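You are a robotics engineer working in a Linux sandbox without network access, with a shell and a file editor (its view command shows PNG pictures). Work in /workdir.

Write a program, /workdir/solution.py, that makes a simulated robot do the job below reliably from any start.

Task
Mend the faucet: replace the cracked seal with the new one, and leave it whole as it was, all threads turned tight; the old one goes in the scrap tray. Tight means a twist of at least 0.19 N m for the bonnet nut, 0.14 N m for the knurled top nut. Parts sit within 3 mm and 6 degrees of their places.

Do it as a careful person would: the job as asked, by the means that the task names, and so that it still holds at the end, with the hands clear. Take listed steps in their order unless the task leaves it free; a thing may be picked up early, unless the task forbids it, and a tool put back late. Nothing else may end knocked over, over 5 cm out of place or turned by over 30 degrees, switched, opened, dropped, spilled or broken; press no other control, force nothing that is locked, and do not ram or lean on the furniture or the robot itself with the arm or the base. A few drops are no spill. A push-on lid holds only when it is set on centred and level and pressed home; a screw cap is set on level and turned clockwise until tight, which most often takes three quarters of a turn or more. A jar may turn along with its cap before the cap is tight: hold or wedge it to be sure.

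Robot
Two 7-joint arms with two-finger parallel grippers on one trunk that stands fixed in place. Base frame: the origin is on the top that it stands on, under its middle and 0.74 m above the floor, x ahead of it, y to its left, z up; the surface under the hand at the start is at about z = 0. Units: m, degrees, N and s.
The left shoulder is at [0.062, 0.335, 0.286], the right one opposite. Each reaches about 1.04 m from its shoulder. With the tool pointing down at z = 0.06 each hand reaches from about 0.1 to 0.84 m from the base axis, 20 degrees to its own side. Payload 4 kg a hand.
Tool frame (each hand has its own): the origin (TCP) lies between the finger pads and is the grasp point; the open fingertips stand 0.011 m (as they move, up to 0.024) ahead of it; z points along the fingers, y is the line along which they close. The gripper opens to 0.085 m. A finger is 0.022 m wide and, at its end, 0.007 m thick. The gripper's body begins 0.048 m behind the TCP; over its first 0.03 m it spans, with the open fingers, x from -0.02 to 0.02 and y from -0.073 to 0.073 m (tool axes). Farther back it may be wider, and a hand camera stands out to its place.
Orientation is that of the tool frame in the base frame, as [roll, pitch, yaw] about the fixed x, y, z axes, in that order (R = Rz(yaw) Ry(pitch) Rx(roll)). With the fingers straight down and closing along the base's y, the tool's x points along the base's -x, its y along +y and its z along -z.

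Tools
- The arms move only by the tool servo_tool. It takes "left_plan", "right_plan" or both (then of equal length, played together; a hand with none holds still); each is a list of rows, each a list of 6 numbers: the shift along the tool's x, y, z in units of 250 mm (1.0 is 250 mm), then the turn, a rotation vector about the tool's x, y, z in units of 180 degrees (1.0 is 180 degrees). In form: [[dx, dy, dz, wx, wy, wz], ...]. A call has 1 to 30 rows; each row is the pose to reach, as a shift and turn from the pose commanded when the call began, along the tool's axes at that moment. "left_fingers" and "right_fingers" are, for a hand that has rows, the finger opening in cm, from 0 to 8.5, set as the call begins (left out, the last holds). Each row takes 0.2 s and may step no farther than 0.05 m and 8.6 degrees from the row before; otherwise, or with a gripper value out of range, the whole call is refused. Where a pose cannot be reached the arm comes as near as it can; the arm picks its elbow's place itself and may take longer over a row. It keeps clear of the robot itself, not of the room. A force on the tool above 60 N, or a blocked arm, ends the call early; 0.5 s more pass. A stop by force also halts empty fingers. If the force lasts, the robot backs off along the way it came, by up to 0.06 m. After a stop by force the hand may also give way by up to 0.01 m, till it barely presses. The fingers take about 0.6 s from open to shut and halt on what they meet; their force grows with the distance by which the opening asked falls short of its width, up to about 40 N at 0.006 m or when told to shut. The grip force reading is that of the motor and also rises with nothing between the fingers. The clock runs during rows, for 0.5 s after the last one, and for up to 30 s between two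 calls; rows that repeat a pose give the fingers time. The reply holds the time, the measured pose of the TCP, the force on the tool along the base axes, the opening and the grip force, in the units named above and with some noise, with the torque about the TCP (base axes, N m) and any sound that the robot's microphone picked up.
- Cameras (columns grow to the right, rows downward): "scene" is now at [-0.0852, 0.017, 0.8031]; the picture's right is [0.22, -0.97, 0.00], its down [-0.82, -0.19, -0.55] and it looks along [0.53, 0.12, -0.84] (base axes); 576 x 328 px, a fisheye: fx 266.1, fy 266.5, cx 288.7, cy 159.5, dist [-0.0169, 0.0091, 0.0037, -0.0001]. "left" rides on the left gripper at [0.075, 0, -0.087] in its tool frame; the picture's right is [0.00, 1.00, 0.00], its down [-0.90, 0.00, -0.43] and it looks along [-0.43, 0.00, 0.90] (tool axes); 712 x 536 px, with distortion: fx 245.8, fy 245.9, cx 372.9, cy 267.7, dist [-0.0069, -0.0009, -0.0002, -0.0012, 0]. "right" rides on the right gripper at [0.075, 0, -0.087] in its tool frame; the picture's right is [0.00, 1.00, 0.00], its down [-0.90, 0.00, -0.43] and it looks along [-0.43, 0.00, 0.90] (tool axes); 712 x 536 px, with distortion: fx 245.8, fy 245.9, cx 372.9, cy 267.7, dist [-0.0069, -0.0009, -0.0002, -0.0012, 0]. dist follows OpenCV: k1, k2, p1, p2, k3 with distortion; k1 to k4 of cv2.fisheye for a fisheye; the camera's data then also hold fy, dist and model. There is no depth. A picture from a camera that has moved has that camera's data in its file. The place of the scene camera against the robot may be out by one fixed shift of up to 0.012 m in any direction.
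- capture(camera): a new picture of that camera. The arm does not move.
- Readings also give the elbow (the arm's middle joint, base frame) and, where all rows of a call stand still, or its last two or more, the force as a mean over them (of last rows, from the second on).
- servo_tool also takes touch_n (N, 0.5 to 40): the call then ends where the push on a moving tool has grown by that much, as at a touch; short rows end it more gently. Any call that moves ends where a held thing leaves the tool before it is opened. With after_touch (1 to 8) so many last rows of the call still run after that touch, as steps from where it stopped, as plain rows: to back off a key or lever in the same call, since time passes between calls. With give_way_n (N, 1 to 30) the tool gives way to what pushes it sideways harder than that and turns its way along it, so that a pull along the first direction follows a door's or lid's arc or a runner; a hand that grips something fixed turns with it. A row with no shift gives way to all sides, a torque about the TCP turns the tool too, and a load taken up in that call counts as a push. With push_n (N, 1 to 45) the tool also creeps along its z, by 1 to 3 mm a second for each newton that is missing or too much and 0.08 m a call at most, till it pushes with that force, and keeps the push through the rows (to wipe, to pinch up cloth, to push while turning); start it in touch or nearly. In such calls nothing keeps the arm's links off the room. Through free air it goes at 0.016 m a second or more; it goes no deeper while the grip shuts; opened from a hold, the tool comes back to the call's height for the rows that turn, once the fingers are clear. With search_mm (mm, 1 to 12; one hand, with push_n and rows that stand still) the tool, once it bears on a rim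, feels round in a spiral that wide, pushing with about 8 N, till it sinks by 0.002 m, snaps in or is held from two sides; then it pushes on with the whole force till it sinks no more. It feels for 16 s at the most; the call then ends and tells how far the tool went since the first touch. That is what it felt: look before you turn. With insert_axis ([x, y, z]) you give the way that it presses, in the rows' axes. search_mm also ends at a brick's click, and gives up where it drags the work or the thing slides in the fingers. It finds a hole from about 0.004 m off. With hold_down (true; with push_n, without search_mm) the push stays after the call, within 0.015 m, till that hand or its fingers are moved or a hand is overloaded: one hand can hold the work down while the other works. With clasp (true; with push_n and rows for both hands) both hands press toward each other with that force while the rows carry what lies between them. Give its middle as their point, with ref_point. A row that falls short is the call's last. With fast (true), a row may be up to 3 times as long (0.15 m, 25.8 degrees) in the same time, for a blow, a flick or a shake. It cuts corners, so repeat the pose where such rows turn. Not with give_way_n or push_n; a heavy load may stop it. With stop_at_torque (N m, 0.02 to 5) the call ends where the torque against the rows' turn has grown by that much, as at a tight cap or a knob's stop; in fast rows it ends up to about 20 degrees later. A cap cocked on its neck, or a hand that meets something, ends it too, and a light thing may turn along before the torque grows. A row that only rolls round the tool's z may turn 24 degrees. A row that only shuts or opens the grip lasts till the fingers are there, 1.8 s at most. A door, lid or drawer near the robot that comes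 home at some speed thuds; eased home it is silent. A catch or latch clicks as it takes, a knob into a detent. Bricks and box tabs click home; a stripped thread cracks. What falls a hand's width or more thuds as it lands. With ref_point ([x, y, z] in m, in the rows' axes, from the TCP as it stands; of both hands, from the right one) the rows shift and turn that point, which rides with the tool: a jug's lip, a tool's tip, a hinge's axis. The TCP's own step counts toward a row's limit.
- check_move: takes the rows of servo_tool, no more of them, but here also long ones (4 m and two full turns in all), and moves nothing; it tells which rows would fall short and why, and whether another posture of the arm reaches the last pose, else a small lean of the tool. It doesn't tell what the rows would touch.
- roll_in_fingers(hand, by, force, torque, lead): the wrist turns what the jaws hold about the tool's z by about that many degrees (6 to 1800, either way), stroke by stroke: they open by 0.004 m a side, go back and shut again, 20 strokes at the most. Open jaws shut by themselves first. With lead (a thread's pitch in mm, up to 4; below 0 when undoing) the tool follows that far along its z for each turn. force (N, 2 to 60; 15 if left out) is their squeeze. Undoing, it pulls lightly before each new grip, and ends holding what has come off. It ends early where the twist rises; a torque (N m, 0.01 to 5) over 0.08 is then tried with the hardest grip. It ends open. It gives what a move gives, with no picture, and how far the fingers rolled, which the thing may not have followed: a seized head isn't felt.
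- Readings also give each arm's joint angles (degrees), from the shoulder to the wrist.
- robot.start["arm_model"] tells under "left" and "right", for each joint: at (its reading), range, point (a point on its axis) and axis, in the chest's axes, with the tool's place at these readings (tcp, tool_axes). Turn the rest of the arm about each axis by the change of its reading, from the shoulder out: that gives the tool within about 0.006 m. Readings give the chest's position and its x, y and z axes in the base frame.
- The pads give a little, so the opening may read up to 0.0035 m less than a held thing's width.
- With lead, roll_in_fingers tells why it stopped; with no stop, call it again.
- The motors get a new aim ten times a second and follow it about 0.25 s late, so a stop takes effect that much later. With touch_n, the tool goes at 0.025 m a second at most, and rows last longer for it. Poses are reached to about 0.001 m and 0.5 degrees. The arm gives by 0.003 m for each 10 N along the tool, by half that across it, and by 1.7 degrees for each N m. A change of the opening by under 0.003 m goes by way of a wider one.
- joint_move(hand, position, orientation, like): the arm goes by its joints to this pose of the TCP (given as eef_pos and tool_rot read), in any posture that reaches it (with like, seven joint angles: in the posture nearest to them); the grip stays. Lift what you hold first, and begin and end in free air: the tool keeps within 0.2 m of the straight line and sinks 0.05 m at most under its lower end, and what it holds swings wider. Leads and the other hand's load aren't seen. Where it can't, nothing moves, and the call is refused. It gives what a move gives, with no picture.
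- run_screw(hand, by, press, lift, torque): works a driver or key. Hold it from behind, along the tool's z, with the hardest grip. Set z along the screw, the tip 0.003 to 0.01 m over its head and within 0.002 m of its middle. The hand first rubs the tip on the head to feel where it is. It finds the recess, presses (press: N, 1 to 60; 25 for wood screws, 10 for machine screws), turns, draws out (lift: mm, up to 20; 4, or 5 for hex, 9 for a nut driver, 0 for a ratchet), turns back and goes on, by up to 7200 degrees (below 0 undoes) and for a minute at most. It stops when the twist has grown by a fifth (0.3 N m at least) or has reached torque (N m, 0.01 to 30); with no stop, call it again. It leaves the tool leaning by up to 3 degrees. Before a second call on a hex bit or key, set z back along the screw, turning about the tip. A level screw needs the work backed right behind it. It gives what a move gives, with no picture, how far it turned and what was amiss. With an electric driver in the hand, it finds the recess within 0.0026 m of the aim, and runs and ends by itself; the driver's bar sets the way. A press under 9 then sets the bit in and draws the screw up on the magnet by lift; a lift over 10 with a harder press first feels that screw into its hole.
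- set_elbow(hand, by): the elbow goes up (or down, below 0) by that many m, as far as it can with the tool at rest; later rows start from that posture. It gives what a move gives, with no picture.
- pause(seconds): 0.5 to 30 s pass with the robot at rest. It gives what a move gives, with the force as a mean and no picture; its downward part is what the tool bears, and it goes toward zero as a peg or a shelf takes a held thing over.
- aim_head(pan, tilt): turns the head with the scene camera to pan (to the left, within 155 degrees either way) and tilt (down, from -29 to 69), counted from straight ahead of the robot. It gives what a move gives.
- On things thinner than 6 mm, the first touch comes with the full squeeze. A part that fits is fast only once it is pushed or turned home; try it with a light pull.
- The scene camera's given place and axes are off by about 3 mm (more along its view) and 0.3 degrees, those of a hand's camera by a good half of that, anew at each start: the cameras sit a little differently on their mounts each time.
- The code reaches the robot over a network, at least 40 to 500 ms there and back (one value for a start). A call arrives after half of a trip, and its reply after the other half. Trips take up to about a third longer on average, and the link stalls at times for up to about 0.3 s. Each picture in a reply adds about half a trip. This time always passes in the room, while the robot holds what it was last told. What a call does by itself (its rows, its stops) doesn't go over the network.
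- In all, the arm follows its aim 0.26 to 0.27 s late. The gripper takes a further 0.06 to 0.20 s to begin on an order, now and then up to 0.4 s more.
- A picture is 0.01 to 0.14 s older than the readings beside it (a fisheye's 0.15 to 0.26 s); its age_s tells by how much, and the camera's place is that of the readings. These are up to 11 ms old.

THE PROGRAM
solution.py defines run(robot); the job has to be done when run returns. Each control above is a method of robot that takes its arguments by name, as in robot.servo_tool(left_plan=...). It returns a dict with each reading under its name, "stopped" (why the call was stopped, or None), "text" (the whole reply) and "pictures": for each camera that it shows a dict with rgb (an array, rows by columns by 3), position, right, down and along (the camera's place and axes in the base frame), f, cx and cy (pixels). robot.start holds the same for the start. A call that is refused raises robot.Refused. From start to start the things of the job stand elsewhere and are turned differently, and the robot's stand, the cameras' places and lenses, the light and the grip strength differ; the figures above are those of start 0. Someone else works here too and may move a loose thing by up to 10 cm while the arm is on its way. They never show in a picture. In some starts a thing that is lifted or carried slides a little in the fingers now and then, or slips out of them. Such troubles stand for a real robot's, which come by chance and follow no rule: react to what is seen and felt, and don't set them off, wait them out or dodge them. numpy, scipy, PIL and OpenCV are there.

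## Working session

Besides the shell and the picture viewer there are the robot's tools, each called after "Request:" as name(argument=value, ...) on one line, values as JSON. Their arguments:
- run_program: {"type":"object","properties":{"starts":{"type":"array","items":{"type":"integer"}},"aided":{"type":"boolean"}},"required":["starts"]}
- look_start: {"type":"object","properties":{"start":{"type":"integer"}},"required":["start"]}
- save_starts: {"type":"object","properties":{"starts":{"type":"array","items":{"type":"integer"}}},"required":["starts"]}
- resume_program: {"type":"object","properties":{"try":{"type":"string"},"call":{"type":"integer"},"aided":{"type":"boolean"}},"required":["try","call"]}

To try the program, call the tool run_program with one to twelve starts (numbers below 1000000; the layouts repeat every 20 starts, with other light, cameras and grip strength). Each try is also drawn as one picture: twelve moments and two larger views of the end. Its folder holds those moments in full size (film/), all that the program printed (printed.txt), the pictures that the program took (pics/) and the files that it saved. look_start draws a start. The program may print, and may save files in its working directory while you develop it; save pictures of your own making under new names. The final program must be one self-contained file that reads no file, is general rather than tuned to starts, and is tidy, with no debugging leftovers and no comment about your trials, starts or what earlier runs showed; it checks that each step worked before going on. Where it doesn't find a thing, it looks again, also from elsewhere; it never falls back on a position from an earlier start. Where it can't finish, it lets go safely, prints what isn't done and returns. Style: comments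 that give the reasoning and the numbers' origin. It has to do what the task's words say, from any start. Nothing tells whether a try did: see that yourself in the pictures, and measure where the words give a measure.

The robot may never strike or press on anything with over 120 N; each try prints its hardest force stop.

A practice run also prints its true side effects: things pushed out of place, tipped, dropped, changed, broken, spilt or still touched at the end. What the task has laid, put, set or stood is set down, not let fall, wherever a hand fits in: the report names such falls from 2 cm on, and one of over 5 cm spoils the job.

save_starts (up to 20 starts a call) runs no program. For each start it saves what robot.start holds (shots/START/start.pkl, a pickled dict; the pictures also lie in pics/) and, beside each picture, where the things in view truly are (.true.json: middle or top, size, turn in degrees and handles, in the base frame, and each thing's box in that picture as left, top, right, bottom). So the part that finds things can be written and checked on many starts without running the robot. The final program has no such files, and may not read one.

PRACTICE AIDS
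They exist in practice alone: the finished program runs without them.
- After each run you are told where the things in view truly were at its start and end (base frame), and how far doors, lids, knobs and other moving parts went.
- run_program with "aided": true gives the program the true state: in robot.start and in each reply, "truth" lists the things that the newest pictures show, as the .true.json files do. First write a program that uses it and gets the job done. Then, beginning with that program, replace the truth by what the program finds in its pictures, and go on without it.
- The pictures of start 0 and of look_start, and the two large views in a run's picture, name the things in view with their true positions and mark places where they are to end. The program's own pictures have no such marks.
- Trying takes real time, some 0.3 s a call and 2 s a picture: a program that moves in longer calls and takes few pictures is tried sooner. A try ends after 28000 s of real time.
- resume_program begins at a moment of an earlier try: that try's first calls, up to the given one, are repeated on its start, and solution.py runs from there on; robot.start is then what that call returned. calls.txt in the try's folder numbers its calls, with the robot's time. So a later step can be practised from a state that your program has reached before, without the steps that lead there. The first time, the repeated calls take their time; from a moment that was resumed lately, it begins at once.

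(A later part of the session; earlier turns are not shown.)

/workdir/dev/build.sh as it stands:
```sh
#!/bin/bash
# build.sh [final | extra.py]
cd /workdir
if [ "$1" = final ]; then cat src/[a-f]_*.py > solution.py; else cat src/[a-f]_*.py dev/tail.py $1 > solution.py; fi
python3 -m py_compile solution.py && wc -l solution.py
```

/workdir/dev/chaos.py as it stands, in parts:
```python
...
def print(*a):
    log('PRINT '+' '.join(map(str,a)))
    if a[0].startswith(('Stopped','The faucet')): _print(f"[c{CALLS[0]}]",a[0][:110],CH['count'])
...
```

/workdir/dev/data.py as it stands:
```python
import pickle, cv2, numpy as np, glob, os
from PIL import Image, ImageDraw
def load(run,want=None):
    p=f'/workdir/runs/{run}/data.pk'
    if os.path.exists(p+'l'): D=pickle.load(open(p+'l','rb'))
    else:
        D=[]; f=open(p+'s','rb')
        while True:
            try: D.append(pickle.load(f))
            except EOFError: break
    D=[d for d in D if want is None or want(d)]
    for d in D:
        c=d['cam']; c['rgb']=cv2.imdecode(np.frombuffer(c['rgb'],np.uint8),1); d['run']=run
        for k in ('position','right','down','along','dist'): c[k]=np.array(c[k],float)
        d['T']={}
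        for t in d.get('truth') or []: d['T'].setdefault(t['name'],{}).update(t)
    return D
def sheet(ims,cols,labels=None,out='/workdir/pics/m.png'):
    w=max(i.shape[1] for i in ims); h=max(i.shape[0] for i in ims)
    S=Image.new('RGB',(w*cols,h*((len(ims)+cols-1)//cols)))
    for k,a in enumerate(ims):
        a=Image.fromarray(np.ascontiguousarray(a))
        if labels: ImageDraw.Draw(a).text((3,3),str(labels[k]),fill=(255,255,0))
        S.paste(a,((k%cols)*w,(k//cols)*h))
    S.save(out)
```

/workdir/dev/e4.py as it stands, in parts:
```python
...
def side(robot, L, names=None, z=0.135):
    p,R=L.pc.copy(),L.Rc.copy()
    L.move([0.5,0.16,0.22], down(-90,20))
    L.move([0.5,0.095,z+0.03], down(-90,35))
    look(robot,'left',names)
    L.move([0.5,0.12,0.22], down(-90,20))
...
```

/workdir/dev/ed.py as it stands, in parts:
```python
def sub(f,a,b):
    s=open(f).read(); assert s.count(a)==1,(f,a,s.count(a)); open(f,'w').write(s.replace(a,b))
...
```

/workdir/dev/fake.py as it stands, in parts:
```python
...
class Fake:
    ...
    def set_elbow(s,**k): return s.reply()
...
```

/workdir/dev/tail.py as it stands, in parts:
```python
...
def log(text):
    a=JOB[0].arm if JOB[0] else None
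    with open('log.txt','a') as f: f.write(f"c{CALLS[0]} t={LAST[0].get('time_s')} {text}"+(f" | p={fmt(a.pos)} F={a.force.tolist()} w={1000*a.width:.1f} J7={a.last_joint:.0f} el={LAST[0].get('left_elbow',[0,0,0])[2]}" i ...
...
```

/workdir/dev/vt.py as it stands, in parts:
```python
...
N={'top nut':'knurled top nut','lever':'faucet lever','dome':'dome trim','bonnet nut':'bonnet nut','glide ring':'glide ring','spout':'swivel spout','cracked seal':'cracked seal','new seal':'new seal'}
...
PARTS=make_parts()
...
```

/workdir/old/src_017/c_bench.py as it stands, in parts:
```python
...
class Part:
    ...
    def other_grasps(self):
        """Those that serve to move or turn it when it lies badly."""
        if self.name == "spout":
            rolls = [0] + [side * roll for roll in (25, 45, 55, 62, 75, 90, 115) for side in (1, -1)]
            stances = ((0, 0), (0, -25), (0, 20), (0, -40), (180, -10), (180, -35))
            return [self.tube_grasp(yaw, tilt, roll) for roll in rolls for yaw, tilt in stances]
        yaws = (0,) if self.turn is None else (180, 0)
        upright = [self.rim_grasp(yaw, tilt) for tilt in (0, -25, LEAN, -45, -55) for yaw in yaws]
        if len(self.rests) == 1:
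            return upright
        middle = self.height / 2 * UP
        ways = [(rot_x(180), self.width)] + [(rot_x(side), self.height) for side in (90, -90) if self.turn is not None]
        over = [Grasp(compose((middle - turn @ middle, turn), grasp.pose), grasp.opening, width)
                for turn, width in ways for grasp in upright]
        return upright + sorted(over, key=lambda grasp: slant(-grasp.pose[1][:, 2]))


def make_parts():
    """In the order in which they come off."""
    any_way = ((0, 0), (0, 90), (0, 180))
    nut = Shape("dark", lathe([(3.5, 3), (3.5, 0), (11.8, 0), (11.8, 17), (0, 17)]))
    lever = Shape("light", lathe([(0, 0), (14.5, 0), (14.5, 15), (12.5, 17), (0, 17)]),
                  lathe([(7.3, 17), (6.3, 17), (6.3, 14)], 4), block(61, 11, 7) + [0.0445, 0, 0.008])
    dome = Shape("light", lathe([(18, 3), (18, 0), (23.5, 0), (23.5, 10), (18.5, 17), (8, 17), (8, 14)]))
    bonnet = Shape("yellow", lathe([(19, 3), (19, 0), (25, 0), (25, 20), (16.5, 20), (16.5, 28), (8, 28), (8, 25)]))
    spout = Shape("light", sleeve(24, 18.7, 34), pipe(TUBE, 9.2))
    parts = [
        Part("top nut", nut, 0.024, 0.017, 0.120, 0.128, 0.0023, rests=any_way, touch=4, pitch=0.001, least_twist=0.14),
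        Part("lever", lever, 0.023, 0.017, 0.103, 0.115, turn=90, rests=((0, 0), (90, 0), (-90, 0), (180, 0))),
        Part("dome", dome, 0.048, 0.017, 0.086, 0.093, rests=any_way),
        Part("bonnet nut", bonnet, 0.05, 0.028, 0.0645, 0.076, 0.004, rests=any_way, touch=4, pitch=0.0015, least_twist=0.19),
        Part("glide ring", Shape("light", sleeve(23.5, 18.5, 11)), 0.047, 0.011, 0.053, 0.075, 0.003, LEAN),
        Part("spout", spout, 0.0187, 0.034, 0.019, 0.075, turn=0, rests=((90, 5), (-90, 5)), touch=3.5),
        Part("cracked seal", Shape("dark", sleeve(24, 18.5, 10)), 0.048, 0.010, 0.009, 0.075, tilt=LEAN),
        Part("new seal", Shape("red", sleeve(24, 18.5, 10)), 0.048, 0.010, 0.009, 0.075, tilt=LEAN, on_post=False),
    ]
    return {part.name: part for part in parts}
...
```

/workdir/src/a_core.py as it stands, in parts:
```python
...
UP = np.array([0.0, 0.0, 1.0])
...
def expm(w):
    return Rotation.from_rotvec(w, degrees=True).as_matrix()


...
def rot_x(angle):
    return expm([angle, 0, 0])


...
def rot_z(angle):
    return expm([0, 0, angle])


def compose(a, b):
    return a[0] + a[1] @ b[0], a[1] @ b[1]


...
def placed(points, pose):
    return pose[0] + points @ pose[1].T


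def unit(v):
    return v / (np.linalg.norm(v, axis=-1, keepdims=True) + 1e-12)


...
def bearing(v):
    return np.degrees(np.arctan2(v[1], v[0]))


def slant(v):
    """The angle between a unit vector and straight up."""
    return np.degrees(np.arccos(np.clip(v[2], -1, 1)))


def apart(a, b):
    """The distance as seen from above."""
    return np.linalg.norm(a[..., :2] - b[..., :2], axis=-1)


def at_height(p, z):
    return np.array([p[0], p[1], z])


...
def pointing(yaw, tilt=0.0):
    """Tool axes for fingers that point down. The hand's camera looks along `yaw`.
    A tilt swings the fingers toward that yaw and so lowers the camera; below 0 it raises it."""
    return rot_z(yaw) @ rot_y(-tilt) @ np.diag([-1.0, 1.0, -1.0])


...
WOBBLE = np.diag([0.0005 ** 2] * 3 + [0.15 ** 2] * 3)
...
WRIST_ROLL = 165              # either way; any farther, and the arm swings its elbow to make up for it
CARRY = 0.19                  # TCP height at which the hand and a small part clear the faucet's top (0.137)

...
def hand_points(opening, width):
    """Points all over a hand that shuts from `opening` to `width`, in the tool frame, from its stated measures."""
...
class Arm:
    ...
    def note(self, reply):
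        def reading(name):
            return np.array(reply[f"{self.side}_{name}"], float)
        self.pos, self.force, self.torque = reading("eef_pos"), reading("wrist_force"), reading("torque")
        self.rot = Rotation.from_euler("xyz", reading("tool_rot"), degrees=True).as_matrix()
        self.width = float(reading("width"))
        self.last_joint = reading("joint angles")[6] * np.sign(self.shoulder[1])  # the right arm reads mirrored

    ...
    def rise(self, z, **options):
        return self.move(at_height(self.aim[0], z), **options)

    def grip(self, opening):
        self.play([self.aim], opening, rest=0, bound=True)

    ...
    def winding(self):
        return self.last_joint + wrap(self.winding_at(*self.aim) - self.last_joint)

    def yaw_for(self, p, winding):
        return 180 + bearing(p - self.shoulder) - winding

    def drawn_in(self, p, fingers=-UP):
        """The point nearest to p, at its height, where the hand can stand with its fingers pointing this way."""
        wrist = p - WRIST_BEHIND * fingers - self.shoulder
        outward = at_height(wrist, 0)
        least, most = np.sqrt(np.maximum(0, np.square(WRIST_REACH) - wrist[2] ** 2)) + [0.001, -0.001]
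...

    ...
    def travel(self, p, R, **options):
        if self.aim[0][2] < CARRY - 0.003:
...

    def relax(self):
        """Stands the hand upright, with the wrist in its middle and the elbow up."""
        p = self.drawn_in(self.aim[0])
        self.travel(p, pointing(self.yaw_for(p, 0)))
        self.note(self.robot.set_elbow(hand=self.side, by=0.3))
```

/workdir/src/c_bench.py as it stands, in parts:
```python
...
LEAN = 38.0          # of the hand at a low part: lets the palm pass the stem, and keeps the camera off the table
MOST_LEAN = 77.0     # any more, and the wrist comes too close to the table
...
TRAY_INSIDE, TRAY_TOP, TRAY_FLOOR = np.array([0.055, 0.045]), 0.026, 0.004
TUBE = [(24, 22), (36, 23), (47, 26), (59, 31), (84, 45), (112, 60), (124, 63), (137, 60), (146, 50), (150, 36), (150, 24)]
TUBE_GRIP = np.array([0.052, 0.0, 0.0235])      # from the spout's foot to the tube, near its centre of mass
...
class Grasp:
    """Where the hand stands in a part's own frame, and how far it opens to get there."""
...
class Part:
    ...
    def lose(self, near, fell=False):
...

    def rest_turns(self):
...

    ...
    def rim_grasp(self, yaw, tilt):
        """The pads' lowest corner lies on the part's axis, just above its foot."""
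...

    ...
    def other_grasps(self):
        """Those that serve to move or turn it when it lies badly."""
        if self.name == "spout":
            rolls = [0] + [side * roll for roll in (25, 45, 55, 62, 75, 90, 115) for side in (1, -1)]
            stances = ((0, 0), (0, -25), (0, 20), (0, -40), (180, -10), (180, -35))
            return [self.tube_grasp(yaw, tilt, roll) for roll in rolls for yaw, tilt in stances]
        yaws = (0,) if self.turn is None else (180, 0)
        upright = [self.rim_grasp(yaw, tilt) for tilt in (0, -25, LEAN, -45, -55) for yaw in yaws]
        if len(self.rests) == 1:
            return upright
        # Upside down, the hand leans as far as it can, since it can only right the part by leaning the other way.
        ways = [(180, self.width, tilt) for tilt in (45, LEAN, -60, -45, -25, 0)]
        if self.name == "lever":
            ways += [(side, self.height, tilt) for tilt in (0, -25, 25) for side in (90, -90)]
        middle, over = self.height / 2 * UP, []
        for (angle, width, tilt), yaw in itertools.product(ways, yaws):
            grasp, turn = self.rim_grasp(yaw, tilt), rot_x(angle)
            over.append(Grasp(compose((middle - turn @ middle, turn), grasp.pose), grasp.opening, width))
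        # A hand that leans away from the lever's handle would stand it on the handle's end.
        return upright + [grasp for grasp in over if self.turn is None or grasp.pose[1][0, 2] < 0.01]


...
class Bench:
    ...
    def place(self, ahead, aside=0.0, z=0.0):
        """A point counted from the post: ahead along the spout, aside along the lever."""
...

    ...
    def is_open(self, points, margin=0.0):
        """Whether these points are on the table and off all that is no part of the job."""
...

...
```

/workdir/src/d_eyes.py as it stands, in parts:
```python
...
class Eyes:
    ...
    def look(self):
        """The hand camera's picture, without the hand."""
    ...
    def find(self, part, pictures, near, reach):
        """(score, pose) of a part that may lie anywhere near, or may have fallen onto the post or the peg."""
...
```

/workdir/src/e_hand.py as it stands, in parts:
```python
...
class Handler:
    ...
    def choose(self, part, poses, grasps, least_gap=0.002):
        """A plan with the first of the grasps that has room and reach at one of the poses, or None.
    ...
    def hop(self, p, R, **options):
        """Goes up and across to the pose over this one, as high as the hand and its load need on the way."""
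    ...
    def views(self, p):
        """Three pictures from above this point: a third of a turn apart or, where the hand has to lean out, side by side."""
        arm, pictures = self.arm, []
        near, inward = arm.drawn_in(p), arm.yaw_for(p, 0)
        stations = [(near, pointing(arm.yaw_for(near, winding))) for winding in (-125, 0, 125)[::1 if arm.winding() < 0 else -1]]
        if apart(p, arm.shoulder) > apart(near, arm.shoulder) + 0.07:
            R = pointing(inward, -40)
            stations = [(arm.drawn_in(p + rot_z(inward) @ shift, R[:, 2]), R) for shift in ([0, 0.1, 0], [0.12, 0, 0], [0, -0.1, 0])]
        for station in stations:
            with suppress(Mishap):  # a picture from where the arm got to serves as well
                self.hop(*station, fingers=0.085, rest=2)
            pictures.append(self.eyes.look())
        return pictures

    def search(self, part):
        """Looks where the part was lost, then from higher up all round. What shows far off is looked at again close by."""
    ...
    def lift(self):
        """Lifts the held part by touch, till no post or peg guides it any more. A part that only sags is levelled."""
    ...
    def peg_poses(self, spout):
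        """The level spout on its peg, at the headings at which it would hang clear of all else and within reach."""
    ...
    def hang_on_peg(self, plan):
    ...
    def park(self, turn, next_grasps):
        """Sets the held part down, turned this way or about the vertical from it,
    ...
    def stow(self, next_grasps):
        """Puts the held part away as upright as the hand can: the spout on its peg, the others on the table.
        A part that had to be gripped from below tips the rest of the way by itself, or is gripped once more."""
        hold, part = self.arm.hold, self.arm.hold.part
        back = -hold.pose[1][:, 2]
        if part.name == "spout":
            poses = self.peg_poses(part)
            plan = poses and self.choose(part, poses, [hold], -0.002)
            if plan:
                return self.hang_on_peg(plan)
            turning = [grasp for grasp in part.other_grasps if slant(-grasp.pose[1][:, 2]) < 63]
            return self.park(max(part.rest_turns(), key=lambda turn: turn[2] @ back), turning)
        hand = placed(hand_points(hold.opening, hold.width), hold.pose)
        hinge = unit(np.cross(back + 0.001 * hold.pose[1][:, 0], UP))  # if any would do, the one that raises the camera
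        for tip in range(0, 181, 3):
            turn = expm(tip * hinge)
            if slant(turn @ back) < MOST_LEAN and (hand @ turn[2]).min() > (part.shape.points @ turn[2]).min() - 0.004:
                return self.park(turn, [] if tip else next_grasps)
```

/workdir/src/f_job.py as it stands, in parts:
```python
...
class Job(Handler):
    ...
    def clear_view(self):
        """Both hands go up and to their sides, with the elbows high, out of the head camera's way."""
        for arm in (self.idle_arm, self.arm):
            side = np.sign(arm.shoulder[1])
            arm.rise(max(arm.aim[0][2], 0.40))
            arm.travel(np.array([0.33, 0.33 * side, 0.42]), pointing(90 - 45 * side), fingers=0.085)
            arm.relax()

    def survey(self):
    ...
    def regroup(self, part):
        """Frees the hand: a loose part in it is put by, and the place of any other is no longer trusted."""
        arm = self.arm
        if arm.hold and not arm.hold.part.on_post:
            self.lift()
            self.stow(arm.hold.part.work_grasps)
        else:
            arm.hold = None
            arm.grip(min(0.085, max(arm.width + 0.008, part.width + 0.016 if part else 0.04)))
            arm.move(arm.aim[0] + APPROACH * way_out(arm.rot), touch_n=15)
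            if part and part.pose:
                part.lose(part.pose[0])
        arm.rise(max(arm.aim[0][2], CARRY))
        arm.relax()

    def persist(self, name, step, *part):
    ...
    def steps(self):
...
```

View /workdir/pics/m.png

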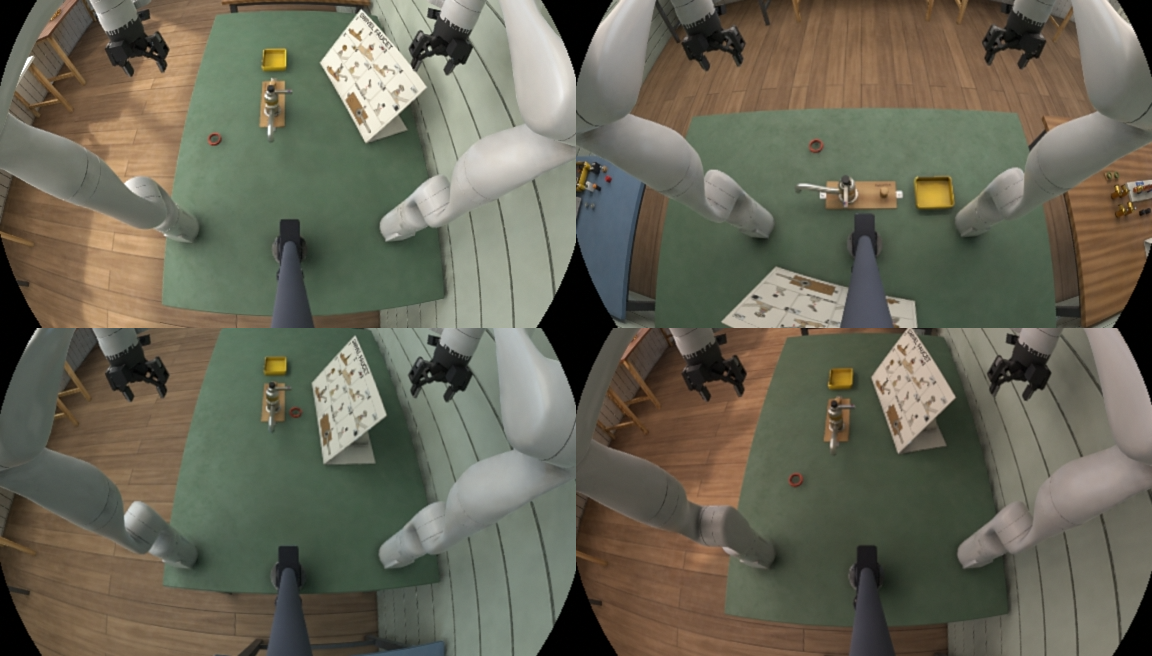

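```bash
cd /workdir; cp -r src old/src_023; cat dev/ed.py; cat > /tmp/e1.py <<'E'
exec(open('/workdir/dev/ed.py').read())
sub(A,'''        """Stands the hand upright, with the wrist in its middle and the elbow up."""
        p = self.drawn_in(self.aim[0])
        self.travel(p, pointing(self.yaw_for(p, 0)))
        self.note(self.robot.set_elbow(hand=self.side, by=0.3))
''','''        """Stands the hand upright, high over the table, and leads the joints to their plainest posture: elbow up,
        nothing twisted. Left to itself, the shoulder may have wound up to its stop while the wrist rolled to and fro."""
        p = self.drawn_in(at_height(self.aim[0], max(self.aim[0][2], HIGH)))
        R = pointing(self.yaw_for(p, 0))
        self.rise(p[2])
        self.travel(p, R)
        plain = [-np.sign(self.shoulder[1]) * bearing(p - self.shoulder), 20, 0, 80, 0, 80, 0]
        angles = Rotation.from_matrix(R).as_euler("xyz", degrees=True)
        self.note(self.robot.joint_move(hand=self.side, position=p.tolist(), orientation=angles.tolist(), like=plain))
        self.aim, self.doubt = (self.pos, self.rot), WOBBLE.copy()
''')
sub(A,'''CARRY = 0.19 ''','''HIGH = 0.36                   # TCP height at which the hand clears all that stands on the table
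CARRY = 0.19 ''')
sub(F,'''        arm.rise(max(arm.aim[0][2], CARRY))
        arm.relax()
''','''        arm.relax()
''')
sub(Cc if 'Cc' in globals() else C,'''        ways = [(180, self.width, tilt) for tilt in (45, LEAN, -60, -45, -25, 0)]
        if self.name == "lever":
            ways += [(side, self.height, tilt) for tilt in (0, -25, 25) for side in (90, -90)]
        middle, over = self.height / 2 * UP, []
        for (angle, width, tilt), yaw in itertools.product(ways, yaws):
            grasp, turn = self.rim_grasp(yaw, tilt), rot_x(angle)
            over.append(Grasp(compose((middle - turn @ middle, turn), grasp.pose), grasp.opening, width))
        # A hand that leans away from the lever's handle would stand it on the handle's end.
        return upright + [grasp for grasp in over if self.turn is None or grasp.pose[1][0, 2] < 0.01]
''','''        middle = self.height / 2 * UP
        ways = [(middle, 180, self.width, tilt) for tilt in (45, LEAN, -60, -45, -25, 0)]
        if self.name == "lever":
            ways += [(middle, side, self.height, tilt) for tilt in (0, -25, 25) for side in (90, -90)]
            ways += [(HANDLE_GRIP, side, 0.007 if side % 180 else 0.011, tilt) for tilt in (0, -25, -45) for side in (0, 90, -90, 180)]
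        over = []
        for (point, angle, width, tilt), yaw in itertools.product(ways, yaws):
            grasp, turn = self.rim_grasp(yaw, tilt), rot_x(angle)
            over.append(Grasp(compose((point - turn @ middle, turn), grasp.pose), width + 0.018, width))
        # A hand that leans away from the lever's handle would stand it on the handle's end.
        return upright + [grasp for grasp in over if self.turn is None or grasp.pose[1][0, 2] < 0.01]

    def righted(self, grasp):
        """The turn nearest to upright in which this grasp can bring it to within 8 mm of the table."""
        back, hand = -grasp.pose[1][:, 2], placed(hand_points(grasp.width + 0.009, grasp.width), grasp.pose)
        hinge = unit(np.cross(back + 0.001 * grasp.pose[1][:, 0], UP))  # if any would do, the one that raises the camera
        turns = [expm(tip * hinge) for tip in range(0, 181, 3)]
        return next((turn for turn in turns if slant(turn @ back) < MOST_LEAN
                     and (hand @ turn[2]).min() > (self.shape.points @ turn[2]).min() - 0.008), turns[-1])

    def can_right(self, grasp):
        """Let go at less than 80 degrees, it falls upright or onto its rim. The spout has to reach its peg."""
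        if self.name == "spout":
            return slant(-grasp.pose[1][:, 2]) < 63
        return slant(self.righted(grasp)[:, 2]) < 80
''')
sub(C,'''TUBE = [''','''HANDLE_GRIP = np.array([0.04, 0.0, 0.0115])     # from the lever's foot to its handle, which is 11 mm wide and 7 thick
TUBE = [''')
E=E
sub(E,'''        hold, part = self.arm.hold, self.arm.hold.part
        back = -hold.pose[1][:, 2]
        if part.name == "spout":
            poses = self.peg_poses(part)
            plan = poses and self.choose(part, poses, [hold], -0.002)
            if plan:
                return self.hang_on_peg(plan)
            turning = [grasp for grasp in part.other_grasps if slant(-grasp.pose[1][:, 2]) < 63]
            return self.park(max(part.rest_turns(), key=lambda turn: turn[2] @ back), turning)
        hand = placed(hand_points(hold.opening, hold.width), hold.pose)
        hinge = unit(np.cross(back + 0.001 * hold.pose[1][:, 0], UP))  # if any would do, the one that raises the camera
        for tip in range(0, 181, 3):
            turn = expm(tip * hinge)
            if slant(turn @ back) < MOST_LEAN and (hand @ turn[2]).min() > (part.shape.points @ turn[2]).min() - 0.004:
                return self.park(turn, [] if tip else next_grasps)
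''','''        hold, part = self.arm.hold, self.arm.hold.part
        if part.name == "spout":
            poses = self.peg_poses(part)
            plan = poses and self.choose(part, poses, [hold], -0.002)
            if plan:
                return self.hang_on_peg(plan)
        elif part.can_right(hold):
            turn = part.righted(hold)
            return self.park(turn, next_grasps if slant(turn[:, 2]) < 1 else [])
        as_it_lay = min(part.rest_turns(), key=lambda turn: turn[2] @ hold.pose[1][:, 2])
        self.park(as_it_lay, list(filter(part.can_right, part.other_grasps)))
''')
sub(E,'''        A part that had to be gripped from below tips the rest of the way by itself, or is gripped once more."""''',
'''        One that this grasp cannot right is laid where a better grasp has room."""''')
sub(E,'''        """Three pictures from above this point: a third of a turn apart or, where the hand has to lean out, side by side."""
        arm, pictures = self.arm, []
        near, inward = arm.drawn_in(p), arm.yaw_for(p, 0)
        stations = [(near, pointing(arm.yaw_for(near, winding))) for winding in (-125, 0, 125)[::1 if arm.winding() < 0 else -1]]
        if apart(p, arm.shoulder) > apart(near, arm.shoulder) + 0.07:
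            R = pointing(inward, -40)
            stations = [(arm.drawn_in(p + rot_z(inward) @ shift, R[:, 2]), R) for shift in ([0, 0.1, 0], [0.12, 0, 0], [0, -0.1, 0])]
''','''        """Three pictures that look down on this point at a slant, past the fingers: a third of a turn apart or,
        where the hand has to lean out, side by side."""
        arm, pictures = self.arm, []
        yaws = [arm.yaw_for(p, winding) for winding in (-125, 0, 125)[::1 if arm.winding() < 0 else -1]]
        stations = [(arm.drawn_in(p - 0.06 * rot_z(yaw)[:, 0]), pointing(yaw)) for yaw in yaws]
        if apart(p, arm.shoulder) > apart(arm.drawn_in(p), arm.shoulder) + 0.03:
            R = pointing(yaws[1], -40)
            shifts = [(0.11, 0.11, 0), (-0.03, 0, 0), (0.11, -0.11, 0)]
            stations = [(arm.drawn_in(p + rot_z(yaws[1]) @ shift, R[:, 2]), R) for shift in shifts]
''')
E
python3 /tmp/e1.py; cat > /tmp/t.py <<'E'
exec(open('/workdir/dev/vt.py').read())
for n in ('top nut','lever','dome','bonnet nut','glide ring'):
    p=PARTS[n]; print(n,[(round(slant(-g.pose[1][:,2])),round(g.width*1000),round(slant(p.righted(g)[:,2]))) for g in p.other_grasps])
E
python3 /tmp/t.py
```

```text
def sub(f,a,b):
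    s=open(f).read(); assert s.count(a)==1,(f,a,s.count(a)); open(f,'w').write(s.replace(a,b))
A,B,C,D,E,F=['/workdir/src/'+n for n in('a_core.py','b_see.py','c_bench.py','d_eyes.py','e_hand.py','f_job.py')]
top nut [(0, 24, 0), (25, 24, 0), (38, 24, 0), (45, 24, 0), (55, 24, 0), (135, 24, 63), (142, 24, 69), (120, 24, 72), (135, 24, 87), (155, 24, 108), (180, 24, 105)]
lever [(0, 23, 0), (0, 23, 0), (25, 23, 0), (25, 23, 0), (38, 23, 0), (38, 23, 0), (45, 23, 0), (45, 23, 0), (55, 23, 0), (55, 23, 0), (135, 23, 60), (142, 23, 69), (120, 23, 72), (135, 23, 87), (155, 23, 108), (180, 23, 105), (180, 23, 105), (90, 17, 36), (90, 17, 36), (90, 17, 36), (90, 17, 36), (90, 17, 36), (90, 17, 36), (90, 17, 36), (90, 17, 36), (0, 11, 0), (0, 11, 0), (90, 7, 33), (90, 7, 33), (90, 7, 33), (90, 7, 33), (180, 11, 105), (180, 11, 105), (25, 11, 0), (90, 7, 30), (90, 7, 30), (155, 11, 93), (45, 11, 0), (90, 7, 27), (90, 7, 27), (135, 11, 72)]
dome [(0, 48, 0), (25, 48, 0), (38, 48, 0), (45, 48, 0), (55, 48, 0), (135, 48, 60), (142, 48, 66), (120, 48, 69), (135, 48, 84), (155, 48, 105), (180, 48, 105)]
bonnet nut [(0, 50, 0), (25, 50, 0), (38, 50, 0), (45, 50, 0), (55, 50, 0), (135, 50, 60), (142, 50, 66), (120, 50, 66), (135, 50, 84), (155, 50, 105), (180, 50, 105)]
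glide ring [(0, 47, 0), (25, 47, 0), (38, 47, 0), (45, 47, 0), (55, 47, 0)]
```

```bash
cd /workdir; cat > dev/drill.py <<'E'

# ---- drill: drop parts again and again, look at them, take them up
def print(*a): log('PRINT '+' '.join(map(str,a)))
def _run(robot):
    job=Job(robot); steps=job.steps(); P=job.bench.parts; arm=job.arm; b=job.bench
    rng=np.random.default_rng(int(robot.start['pictures']['scene']['rgb'].sum()))
    for step in steps[:1+LAST_OFF]: job.persist(*step)
    names=list(DRILL); k=int(rng.integers(9))
    while LAST[0]['time_s']<LIMIT and names:
        k+=1; part=P[names[k%len(names)]]; job.attempt=0
        try:
            job.grip(part,part.work_grasps+part.other_grasps,0); job.lift()
            spot=arm.drawn_in(b.place(rng.uniform(-0.1,0.15),rng.uniform(-0.03,0.2),CARRY))
            if not b.is_open(spot,0.1): spot=arm.drawn_in(b.place(0,0.07,CARRY))
            job.hop(spot,arm.aim[1],rest=2); job.eyes.look()
            if rng.random()<0.7:
                R=pointing(arm.yaw_for(spot,0),-rng.uniform(40,75)); q=arm.drawn_in(spot,R[:,2]); arm.travel(q,R)
            hold,arm.hold=arm.hold,None; arm.grip(hold.width+0.02); part.lose(arm.pos,True); log(f'CHAOS drop {part.name}')
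            arm.relax(); job.search(part)
        except Trouble as t:
            print('TROUBLE',part.name,t); names=[n for n in names if n!=part.name]
        except (Mishap,robot.Refused) as m:
            print(part.name+':',m)
            with suppress(Mishap,Trouble): job.regroup(part)
DRILL=['lever','dome','top nut','bonnet nut','lever']; LAST_OFF=4; LIMIT=1300
E
dev/build.sh dev/drill.py
```

```text
1631 solution.py
```

Request:
run_program(starts=[80,81,83,84,85,86,87,88,91,94,98,82], aided=true)

```text
start 80: the program ran to its end; ended at 1314 s after 514 calls; force stops 0; side effects: wf nut on the floor; wf lever was dropped, not set down; wf nut was dropped, not set down; picture: runs/024_start80/film.png
truly, at the start (base frame, m): new seal middle [0.381, 0.265, 0.005], turned 137.0 degrees; swivel spout middle [0.431, 0.06, 0.055], turned -180.0 degrees; glide ring middle [0.499, 0.06, 0.059], turned -180.0 degrees; dome trim middle [0.5, 0.06, 0.094], turned 180.0 degrees; faucet lever middle [0.5, 0.03, 0.111], turned 180.0 degrees; bonnet nut middle [0.5, 0.06, 0.079], turned -180.0 degrees; knurled top nut middle [0.5, 0.06, 0.129], turned -180.0 degrees; cracked seal middle [0.5, 0.06, 0.014], turned 180.0 degrees; scrap tray top [0.77, 0.06, 0.004], turned -180.0 degrees; faucet leaflet middle [0.591, -0.295, 0.133], turned -161.0 degrees
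truly, at the end (base frame, m): new seal middle [0.381, 0.265, 0.005], turned 137.0 degrees; swivel spout middle [0.431, 0.06, 0.053], turned -180.0 degrees; glide ring middle [0.5, 0.06, 0.059], turned -170.0 degrees; dome trim middle [0.547, 0.027, 0.014], turned -165.0 degrees; faucet lever middle [0.534, -0.169, 0.01], turned 132.0 degrees; bonnet nut middle [0.124, 2.737, -0.726], turned -60.0 degrees; knurled top nut middle [0.618, -0.002, 0.009], turned -62.0 degrees; cracked seal middle [0.5, 0.06, 0.014], turned -180.0 degrees; scrap tray top [0.77, 0.06, 0.004], turned -180.0 degrees; faucet leaflet middle [0.591, -0.295, 0.133], turned -161.0 degrees

start 81: the program ran to its end; ended at 1318 s after 534 calls; force stops 0; side effects: wf lever was dropped, not set down; wf nut was dropped, not set down; picture: runs/024_start81/film.png
truly, at the start (base frame, m): new seal middle [0.395, -0.03, 0.005], turned 64.0 degrees; swivel spout middle [0.531, 0.11, 0.055], turned -180.0 degrees; glide ring middle [0.599, 0.11, 0.059], turned -180.0 degrees; dome trim middle [0.6, 0.11, 0.094], turned 180.0 degrees; faucet lever middle [0.6, 0.08, 0.111], turned 180.0 degrees; bonnet nut middle [0.6, 0.11, 0.079], turned -180.0 degrees; knurled top nut middle [0.6, 0.11, 0.129], turned -180.0 degrees; cracked seal middle [0.6, 0.11, 0.014], turned 180.0 degrees; scrap tray top [0.87, 0.11, 0.004], turned -180.0 degrees
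truly, at the end (base frame, m): new seal middle [0.395, -0.03, 0.005], turned 64.0 degrees; swivel spout middle [0.531, 0.11, 0.053], turned -180.0 degrees; glide ring middle [0.6, 0.11, 0.059], turned -180.0 degrees; dome trim middle [0.502, 0.077, 0.009], turned -169.0 degrees; faucet lever middle [0.814, 0.042, 0.008], turned 164.0 degrees; bonnet nut middle [0.576, 0.045, 0.014], turned 100.0 degrees; knurled top nut middle [0.539, -0.053, 0.009], turned 143.0 degrees; cracked seal middle [0.6, 0.11, 0.014], turned -180.0 degrees; scrap tray top [0.901, 0.116, 0.004], turned -173.0 degrees

start 83: the program ran to its end; ended at 1431 s after 571 calls; force stops 0; side effects: none; picture: runs/024_start83/film.png
truly, at the start (base frame, m): new seal middle [0.624, -0.03, 0.005], turned 77.0 degrees; swivel spout middle [0.581, 0.06, 0.055], turned -180.0 degrees; glide ring middle [0.649, 0.06, 0.059], turned -180.0 degrees; dome trim middle [0.65, 0.06, 0.094], turned -180.0 degrees; faucet lever middle [0.65, 0.03, 0.111], turned -180.0 degrees; bonnet nut middle [0.65, 0.06, 0.079], turned -180.0 degrees; knurled top nut middle [0.65, 0.06, 0.129], turned -180.0 degrees; cracked seal middle [0.65, 0.06, 0.014], turned -180.0 degrees; scrap tray top [0.92, 0.06, 0.004], turned -180.0 degrees; faucet leaflet middle [0.598, -0.21, 0.133], turned -177.0 degrees
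truly, at the end (base frame, m): new seal middle [0.623, -0.03, 0.005], turned 77.0 degrees; swivel spout middle [0.581, 0.06, 0.053], turned -180.0 degrees; glide ring middle [0.65, 0.06, 0.059], turned -178.0 degrees; dome trim middle [0.678, -0.019, 0.009], turned -178.0 degrees; faucet lever middle [0.812, 0.065, 0.011], turned -27.0 degrees; bonnet nut middle [0.817, 0.017, 0.017], turned -156.0 degrees; knurled top nut middle [0.779, -0.018, 0.012], turned -7.0 degrees; cracked seal middle [0.65, 0.06, 0.014], turned -180.0 degrees; scrap tray top [0.936, 0.058, 0.004], turned 175.0 degrees

start 84: the program ran to its end; ended at 1333 s after 547 calls; force stops 0; side effects: wf nut on the floor; wf lever was dropped, not set down; wf nut was dropped, not set down; picture: runs/024_start84/film.png
truly, at the start (base frame, m): new seal middle [0.455, 0.11, 0.005], turned -116.0 degrees; swivel spout middle [0.531, 0.11, 0.055], turned -180.0 degrees; glide ring middle [0.599, 0.11, 0.059], turned -180.0 degrees; dome trim middle [0.6, 0.11, 0.094], turned 180.0 degrees; faucet lever middle [0.6, 0.08, 0.111], turned 180.0 degrees; bonnet nut middle [0.6, 0.11, 0.079], turned -180.0 degrees; knurled top nut middle [0.6, 0.11, 0.129], turned -180.0 degrees; cracked seal middle [0.6, 0.11, 0.014], turned 180.0 degrees; scrap tray top [0.87, 0.11, 0.004], turned -180.0 degrees; faucet leaflet middle [0.65, -0.144, 0.133], turned 162.0 degrees
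truly, at the end (base frame, m): new seal middle [0.455, 0.11, 0.005], turned -116.0 degrees; swivel spout middle [0.531, 0.11, 0.053], turned -180.0 degrees; glide ring middle [0.6, 0.11, 0.059], turned -180.0 degrees; dome trim middle [0.675, -0.003, 0.009], turned -81.0 degrees; faucet lever middle [0.672, -0.033, 0.01], turned 168.0 degrees; knurled top nut middle [0.729, 0.001, 0.009], turned 94.0 degrees; cracked seal middle [0.6, 0.11, 0.014], turned -180.0 degrees; scrap tray top [0.861, 0.114, 0.004], turned -165.0 degrees; faucet leaflet middle [0.65, -0.145, 0.133], turned 162.0 degrees

start 85: the program ran to its end; ended at 1316 s after 542 calls; force stops 0; side effects: wf lever was dropped, not set down; wf nut was dropped, not set down; picture: runs/024_start85/film.png
truly, at the start (base frame, m): new seal middle [0.32, 0.242, 0.005], turned 45.0 degrees; swivel spout middle [0.481, 0.11, 0.055], turned -180.0 degrees; glide ring middle [0.549, 0.11, 0.059], turned -180.0 degrees; dome trim middle [0.55, 0.11, 0.094], turned 180.0 degrees; faucet lever middle [0.55, 0.08, 0.111], turned 180.0 degrees; bonnet nut middle [0.55, 0.11, 0.079], turned -180.0 degrees; knurled top nut middle [0.55, 0.11, 0.129], turned -180.0 degrees; cracked seal middle [0.55, 0.11, 0.014], turned 180.0 degrees; scrap tray top [0.82, 0.11, 0.004], turned -180.0 degrees; faucet leaflet middle [0.651, -0.163, 0.133], turned -168.0 degrees
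truly, at the end (base frame, m):

start 86: the program ran to its end; ended at 1325 s after 542 calls; force stops 1, the hardest at 68 N; side effects: wf nut was dropped, not set down; wf lever was dropped, not set down; picture: runs/024_start86/film.png
truly, at the start (base frame, m): new seal middle [0.411, 0.207, 0.005], turned 175.0 degrees; swivel spout middle [0.531, 0.11, 0.055], turned -180.0 degrees; glide ring middle [0.599, 0.11, 0.059], turned -180.0 degrees; dome trim middle [0.6, 0.11, 0.094], turned 180.0 degrees; faucet lever middle [0.6, 0.08, 0.111], turned 180.0 degrees; bonnet nut middle [0.6, 0.11, 0.079], turned -180.0 degrees; knurled top nut middle [0.6, 0.11, 0.129], turned -180.0 degrees; cracked seal middle [0.6, 0.11, 0.014], turned 180.0 degrees; scrap tray top [0.87, 0.11, 0.004], turned -180.0 degrees; faucet leaflet middle [0.727, -0.283, 0.133], turned -176.0 degrees
truly, at the end (base frame, m): new seal middle [0.716, -0.079, 0.005], turned -148.0 degrees; swivel spout middle [0.531, 0.112, 0.054], turned 178.0 degrees; glide ring middle [0.6, 0.11, 0.059], turned -179.0 degrees; dome trim middle [1.004, 0.025, 0.009], turned -56.0 degrees; faucet lever middle [0.485, -0.091, 0.008], turned 103.0 degrees; bonnet nut middle [0.752, -0.161, 0.014], turned -76.0 degrees; knurled top nut middle [0.476, 0.108, 0.009], turned -92.0 degrees; cracked seal middle [0.6, 0.11, 0.014], turned -178.0 degrees; scrap tray top [0.87, 0.11, 0.004], turned -180.0 degrees; scrap tray middle [0.87, 0.11, 0.013], turned -180.0 degrees

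start 87: the program ran to its end; ended at 1364 s after 519 calls; force stops 0; side effects: wf nut was dropped, not set down; wf lever was dropped, not set down; picture: runs/024_start87/film.png
truly, at the start (base frame, m): new seal middle [0.353, -0.009, 0.005], turned 116.0 degrees; swivel spout middle [0.531, 0.06, 0.055], turned -180.0 degrees; glide ring middle [0.599, 0.06, 0.059], turned -180.0 degrees; dome trim middle [0.6, 0.06, 0.094], turned 180.0 degrees; faucet lever middle [0.6, 0.03, 0.111], turned 180.0 degrees; bonnet nut middle [0.6, 0.06, 0.079], turned -180.0 degrees; knurled top nut middle [0.6, 0.06, 0.129], turned -180.0 degrees; cracked seal middle [0.6, 0.06, 0.014], turned 180.0 degrees; scrap tray top [0.87, 0.06, 0.004], turned -180.0 degrees; faucet leaflet middle [0.625, -0.262, 0.133], turned 172.0 degrees
truly, at the end (base frame, m): new seal middle [0.353, -0.009, 0.005], turned 116.0 degrees; swivel spout middle [0.531, 0.06, 0.053], turned -180.0 degrees; glide ring middle [0.6, 0.06, 0.059], turned -175.0 degrees; dome trim middle [0.907, -0.201, 0.009], turned -52.0 degrees; faucet lever middle [0.703, -0.034, 0.042], turned 64.0 degrees; bonnet nut middle [0.896, -0.187, 0.025], turned -33.0 degrees; knurled top nut middle [0.752, -0.165, 0.012], turned -153.0 degrees; cracked seal middle [0.6, 0.06, 0.014], turned -180.0 degrees; scrap tray top [0.87, 0.06, 0.004], turned -180.0 degrees; scrap tray middle [0.87, 0.06, 0.013], turned -180.0 degrees; faucet leaflet middle [0.606, -0.299, 0.133], turned 173.0 degrees

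start 88: the program ran to its end; ended at 1324 s after 507 calls; force stops 0; side effects: wf dome on the floor; wf lever was dropped, not set down; wf nut was dropped, not set down; picture: runs/024_start88/film.png
truly, at the start (base frame, m): new seal middle [0.51, -0.04, 0.005], turned 64.0 degrees; swivel spout middle [0.481, 0.06, 0.055], turned -180.0 degrees; glide ring middle [0.549, 0.06, 0.059], turned -180.0 degrees; dome trim middle [0.55, 0.06, 0.094], turned 180.0 degrees; faucet lever middle [0.55, 0.03, 0.111], turned 180.0 degrees; bonnet nut middle [0.55, 0.06, 0.079], turned -180.0 degrees; knurled top nut middle [0.55, 0.06, 0.129], turned -180.0 degrees; cracked seal middle [0.55, 0.06, 0.014], turned 180.0 degrees; scrap tray top [0.82, 0.06, 0.004], turned -180.0 degrees; faucet leaflet middle [0.546, -0.292, 0.133], turned 163.0 degrees
truly, at the end (base frame, m): new seal middle [0.51, -0.04, 0.005], turned 64.0 degrees; swivel spout middle [0.481, 0.06, 0.053], turned -180.0 degrees; glide ring middle [0.55, 0.06, 0.059], turned -180.0 degrees; faucet lever middle [0.336, -0.188, 0.009], turned 132.0 degrees; bonnet nut middle [0.731, -0.157, 0.014], turned 150.0 degrees; knurled top nut middle [0.63, 0.0, 0.009], turned 119.0 degrees; cracked seal middle [0.55, 0.06, 0.014], turned -180.0 degrees; scrap tray top [0.82, 0.06, 0.004], turned -180.0 degrees; faucet leaflet middle [0.548, -0.293, 0.133], turned 163.0 degrees

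start 91: the program ran to its end; ended at 1337 s after 529 calls; force stops 0; side effects: wf lever was dropped, not set down; wf nut was dropped, not set down; picture: runs/024_start91/film.png
truly, at the start (base frame, m): new seal middle [0.292, 0.019, 0.005], turned -138.0 degrees; swivel spout middle [0.381, 0.06, 0.055], turned -180.0 degrees; glide ring middle [0.449, 0.06, 0.059], turned -180.0 degrees; dome trim middle [0.45, 0.06, 0.094], turned -180.0 degrees; faucet lever middle [0.45, 0.03, 0.111], turned -180.0 degrees; bonnet nut middle [0.45, 0.06, 0.079], turned -180.0 degrees; knurled top nut middle [0.45, 0.06, 0.129], turned -180.0 degrees; cracked seal middle [0.45, 0.06, 0.014], turned -180.0 degrees; scrap tray top [0.72, 0.06, 0.004], turned -180.0 degrees; faucet leaflet middle [0.554, -0.31, 0.133], turned 180.0 degrees
truly, at the end (base frame, m): new seal middle [0.292, 0.019, 0.005], turned -138.0 degrees; swivel spout middle [0.381, 0.061, 0.053], turned 179.0 degrees; glide ring middle [0.45, 0.06, 0.059], turned -173.0 degrees; dome trim middle [0.406, -0.042, 0.009], turned 17.0 degrees; faucet lever middle [0.729, -0.041, 0.01], turned 154.0 degrees; bonnet nut middle [0.565, -0.055, 0.014], turned -95.0 degrees; knurled top nut middle [0.368, 0.075, 0.009], turned 95.0 degrees; cracked seal middle [0.45, 0.061, 0.014], turned 180.0 degrees; scrap tray top [0.72, 0.061, 0.004], turned 180.0 degrees; scrap tray middle [0.72, 0.061, 0.013], turned 180.0 degrees; faucet leaflet middle [0.623, -0.255, 0.133], turned 162.0 degrees

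start 94: the program ran to its end; ended at 1320 s after 555 calls; force stops 0; side effects: wf lever was dropped, not set down; wf nut was dropped, not set down; picture: runs/024_start94/film.png
truly, at the start (base frame, m): new seal middle [0.571, 0.309, 0.005], turned -97.0 degrees; swivel spout middle [0.481, 0.11, 0.055], turned -180.0 degrees; glide ring middle [0.549, 0.11, 0.059], turned -180.0 degrees; dome trim middle [0.55, 0.11, 0.094], turned 180.0 degrees; faucet lever middle [0.55, 0.08, 0.111], turned 180.0 degrees; bonnet nut middle [0.55, 0.11, 0.079], turned -180.0 degrees; knurled top nut middle [0.55, 0.11, 0.129], turned -180.0 degrees; cracked seal middle [0.55, 0.11, 0.014], turned 180.0 degrees; scrap tray top [0.82, 0.11, 0.004], turned -180.0 degrees; faucet leaflet middle [0.552, -0.257, 0.133], turned -165.0 degrees
truly, at the end (base frame, m): new seal middle [0.571, 0.309, 0.005], turned -97.0 degrees; swivel spout middle [0.481, 0.11, 0.053], turned 180.0 degrees; glide ring middle [0.55, 0.11, 0.059], turned 180.0 degrees; dome trim middle [0.61, 0.012, 0.009], turned -159.0 degrees; faucet lever middle [0.626, -0.125, 0.008], turned -76.0 degrees; bonnet nut middle [0.409, 0.052, 0.014], turned 95.0 degrees; knurled top nut middle [0.625, 0.085, 0.017], turned 15.0 degrees; cracked seal middle [0.55, 0.11, 0.014], turned -180.0 degrees; scrap tray top [0.82, 0.11, 0.004], turned -180.0 degrees; faucet leaflet middle [0.552, -0.257, 0.133], turned -165.0 degrees; scrap tray middle [0.82, 0.11, 0.013], turned -180.0 degrees

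start 98: the program ran to its end; ended at 1318 s after 501 calls; force stops 0; side effects: wf lever was dropped, not set down; wf nut was dropped, not set down; picture: runs/024_start98/film.png
truly, at the start (base frame, m): new seal middle [0.335, 0.125, 0.005], turned 52.0 degrees; swivel spout middle [0.531, 0.11, 0.055], turned -180.0 degrees; glide ring middle [0.599, 0.11, 0.059], turned -180.0 degrees; dome trim middle [0.6, 0.11, 0.094], turned -180.0 degrees; faucet lever middle [0.6, 0.08, 0.111], turned -180.0 degrees; bonnet nut middle [0.6, 0.11, 0.079], turned -180.0 degrees; knurled top nut middle [0.6, 0.11, 0.129], turned -180.0 degrees; cracked seal middle [0.6, 0.11, 0.014], turned -180.0 degrees; scrap tray top [0.87, 0.11, 0.004], turned -180.0 degrees; faucet leaflet middle [0.626, -0.196, 0.133], turned 168.0 degrees
truly, at the end (base frame, m): new seal middle [0.335, 0.125, 0.005], turned 52.0 degrees; swivel spout middle [0.531, 0.11, 0.053], turned -180.0 degrees; glide ring middle [0.6, 0.11, 0.059], turned -179.0 degrees; dome trim middle [0.626, 0.021, 0.009], turned 14.0 degrees; faucet lever middle [0.727, 0.094, 0.013], turned -43.0 degrees; bonnet nut middle [0.679, 0.005, 0.014], turned -43.0 degrees; knurled top nut middle [0.812, -0.014, 0.012], turned 117.0 degrees; cracked seal middle [0.6, 0.11, 0.014], turned -180.0 degrees; scrap tray top [0.87, 0.11, 0.004], turned -180.0 degrees; faucet leaflet middle [0.626, -0.198, 0.133], turned 168.0 degrees; scrap tray middle [0.87, 0.11, 0.013], turned -180.0 degrees

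start 82: the program ran to its end; ended at 1325 s after 582 calls; force stops 0; side effects: wf dome on the floor; picture: runs/024_start82/film.png
truly, at the start (base frame, m): new seal middle [0.335, 0.164, 0.005], turned -7.0 degrees; swivel spout middle [0.16, 0.119, 0.055], turned 90.0 degrees; dome trim middle [0.16, 0.05, 0.094], turned 90.0 degrees; faucet lever middle [0.13, 0.05, 0.111], turned 90.0 degrees; knurled top nut middle [0.16, 0.05, 0.129], turned 90.0 degrees; scrap tray top [0.16, -0.22, 0.004], turned 90.0 degrees; scrap tray middle [0.16, -0.22, 0.013], turned 90.0 degrees
truly, at the end (base frame, m): new seal middle [0.335, 0.164, 0.005], turned -7.0 degrees; swivel spout middle [0.16, 0.119, 0.053], turned 90.0 degrees; glide ring middle [0.16, 0.05, 0.059], turned 90.0 degrees; dome trim middle [-0.35, -1.336, -0.731], turned -93.0 degrees; faucet lever middle [0.2, -0.379, 0.008], turned 54.0 degrees; bonnet nut middle [0.179, -0.144, 0.014], turned -3.0 degrees; knurled top nut middle [0.054, 0.091, 0.009], turned 88.0 degrees; cracked seal middle [0.16, 0.05, 0.014], turned 90.0 degrees; scrap tray top [0.157, -0.239, 0.004], turned 84.0 degrees; scrap tray middle [0.157, -0.239, 0.013], turned 84.0 degrees
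```

```bash
cd /workdir; cat runs/024_*/log.txt | grep -E "PRINT" | sed -E 's/^c[0-9]+ t=[0-9.]+ PRINT //; s/ \| p=.*//; s/row [0-9]+//' | cut -c1-90 | sort | uniq -c | sort -rn | head -40; cat runs/024_*/log.txt | grep -c CHAOS; cat runs/024_*/log.txt | grep -E "joint_move|EXC|force on the tool|leant" | cut -c1-220 | head -20
```

```text
     53 lever: the hand has no room at it
     25 top nut: the hand has no room at it
     16 lever: the fingers do not get round it
      7 bonnet nut: the fingers do not get round it
      5 dome: the pose is out of reach
      5 bonnet nut: the pose is out of reach
      4 top nut: the fingers do not get round it
      4 bonnet nut: it is not where it was
      3 dome: the hand has no room at it
      3 dome: the fingers do not get round it
      3 dome: it is not where it was
      3 dome: it has slipped out of the fingers
      3 bonnet nut: the hand has no room at it
      2 top nut: the pose is out of reach
      2 lever: the pose is out of reach
      2 lever: it is not where it was
      1 top nut: it is not where it was
      1 top nut: it is caught
      1 top nut: it has slipped out of the fingers
      1 lever: it is nowhere but where the fingers have missed it
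109
c425 !! servo_tool play<move<rise<travel<hop stopped in row 3 (left hand): the force on the tool passed its limit at 68 N (the readings are from after the stop); the commanded pose is now the measured one
```

```bash
cd /workdir; cat > dev/fs.py <<'E'
# builds the offline set of find() cases: pictures, bench, part, truth
exec(open('/workdir/dev/vt.py').read())
import re
def cases(run):
    D={d['n']:d for d in load(run)}; pics=[]; out=[]; prev=None
    for l in open(f'/workdir/runs/{run}/log.txt'):
        m=re.search(r' PIC (\d+) look<views',l)
        if m: pics.append(int(m[1]))
        if 'CHAOS drop' in l or '< grip' in l: prev=None
        m=re.search(r'< find ([a-z ]+) \[([^]]*)\] ([0-9.]+) = \(([0-9.-]+) \(\[([^]]*)\] \[x(\S+) sl(\d+)',l)
        if m and len(pics)>=3 and pics[-1] in D:
            ds=[D[n] for n in pics[-3:]]; pics=[]; t=None
            for d in ds: t=d['T'].get(N[m[1]]) or t
            out.append(dict(run=run,call=ds[-1]['call'],part=m[1],near=np.array(eval('['+m[2]+']'))/1000,reach=float(m[3]),ds=ds,t=t,old=(float(m[4]),np.array(eval('['+m[5]+']'))/1000,int(m[7]))))
    return out
if __name__=='__main__':
    os.makedirs('/tmp/cases',exist_ok=True); seen={}
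    for run in sorted(os.path.basename(p) for a in sys.argv[1:] for p in glob.glob(f'/workdir/runs/{a}_*')):
        for c in cases(run):
            t=c['t']; key=(run,c['part'],tuple(np.round(t['centre'],2)) if t else None, c['reach']>0.3, bool(t) and apart(np.array(t['centre']),c['near'])<0.08)
            seen[key]=seen.get(key,0)+1
            if seen[key]>(1 if t else 2): continue
            for d in c['ds']: d['cam']['rgb']=cv2.imencode('.png',d['cam']['rgb'])[1].tobytes(); d.pop('truth')
            pickle.dump(c,open(f"/tmp/cases/{run[:3]}_{run[9:]}_{c['call']:03d}_{c['part'].split()[0]}.pk",'wb'))
E
python3 dev/fs.py 021 022 023 024; ls /tmp/cases | sed 's/.*_//' | sort | uniq -c; du -sh /tmp/cases
```

```text
      4 bonnet.pk
      2 cracked.pk
      2 new.pk
11M	/tmp/casesTraceback (most recent call last):
  File "/workdir/dev/fs.py", line 19, in <module>
    for c in cases(run):
             ~~~~~^^^^^
  File "/workdir/dev/fs.py", line 5, in cases
    D={d['n']:d for d in load(run)}; pics=[]; out=[]; prev=None
                         ~~~~^^^^^
  File "/workdir/dev/data.py", line 7, in load
    D=[]; f=open(p+'s','rb')
            ~~~~^^^^^^^^^^^^
FileNotFoundError: [Errno 2] No such file or directory: '/workdir/runs/022_start0/data.pks'
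```

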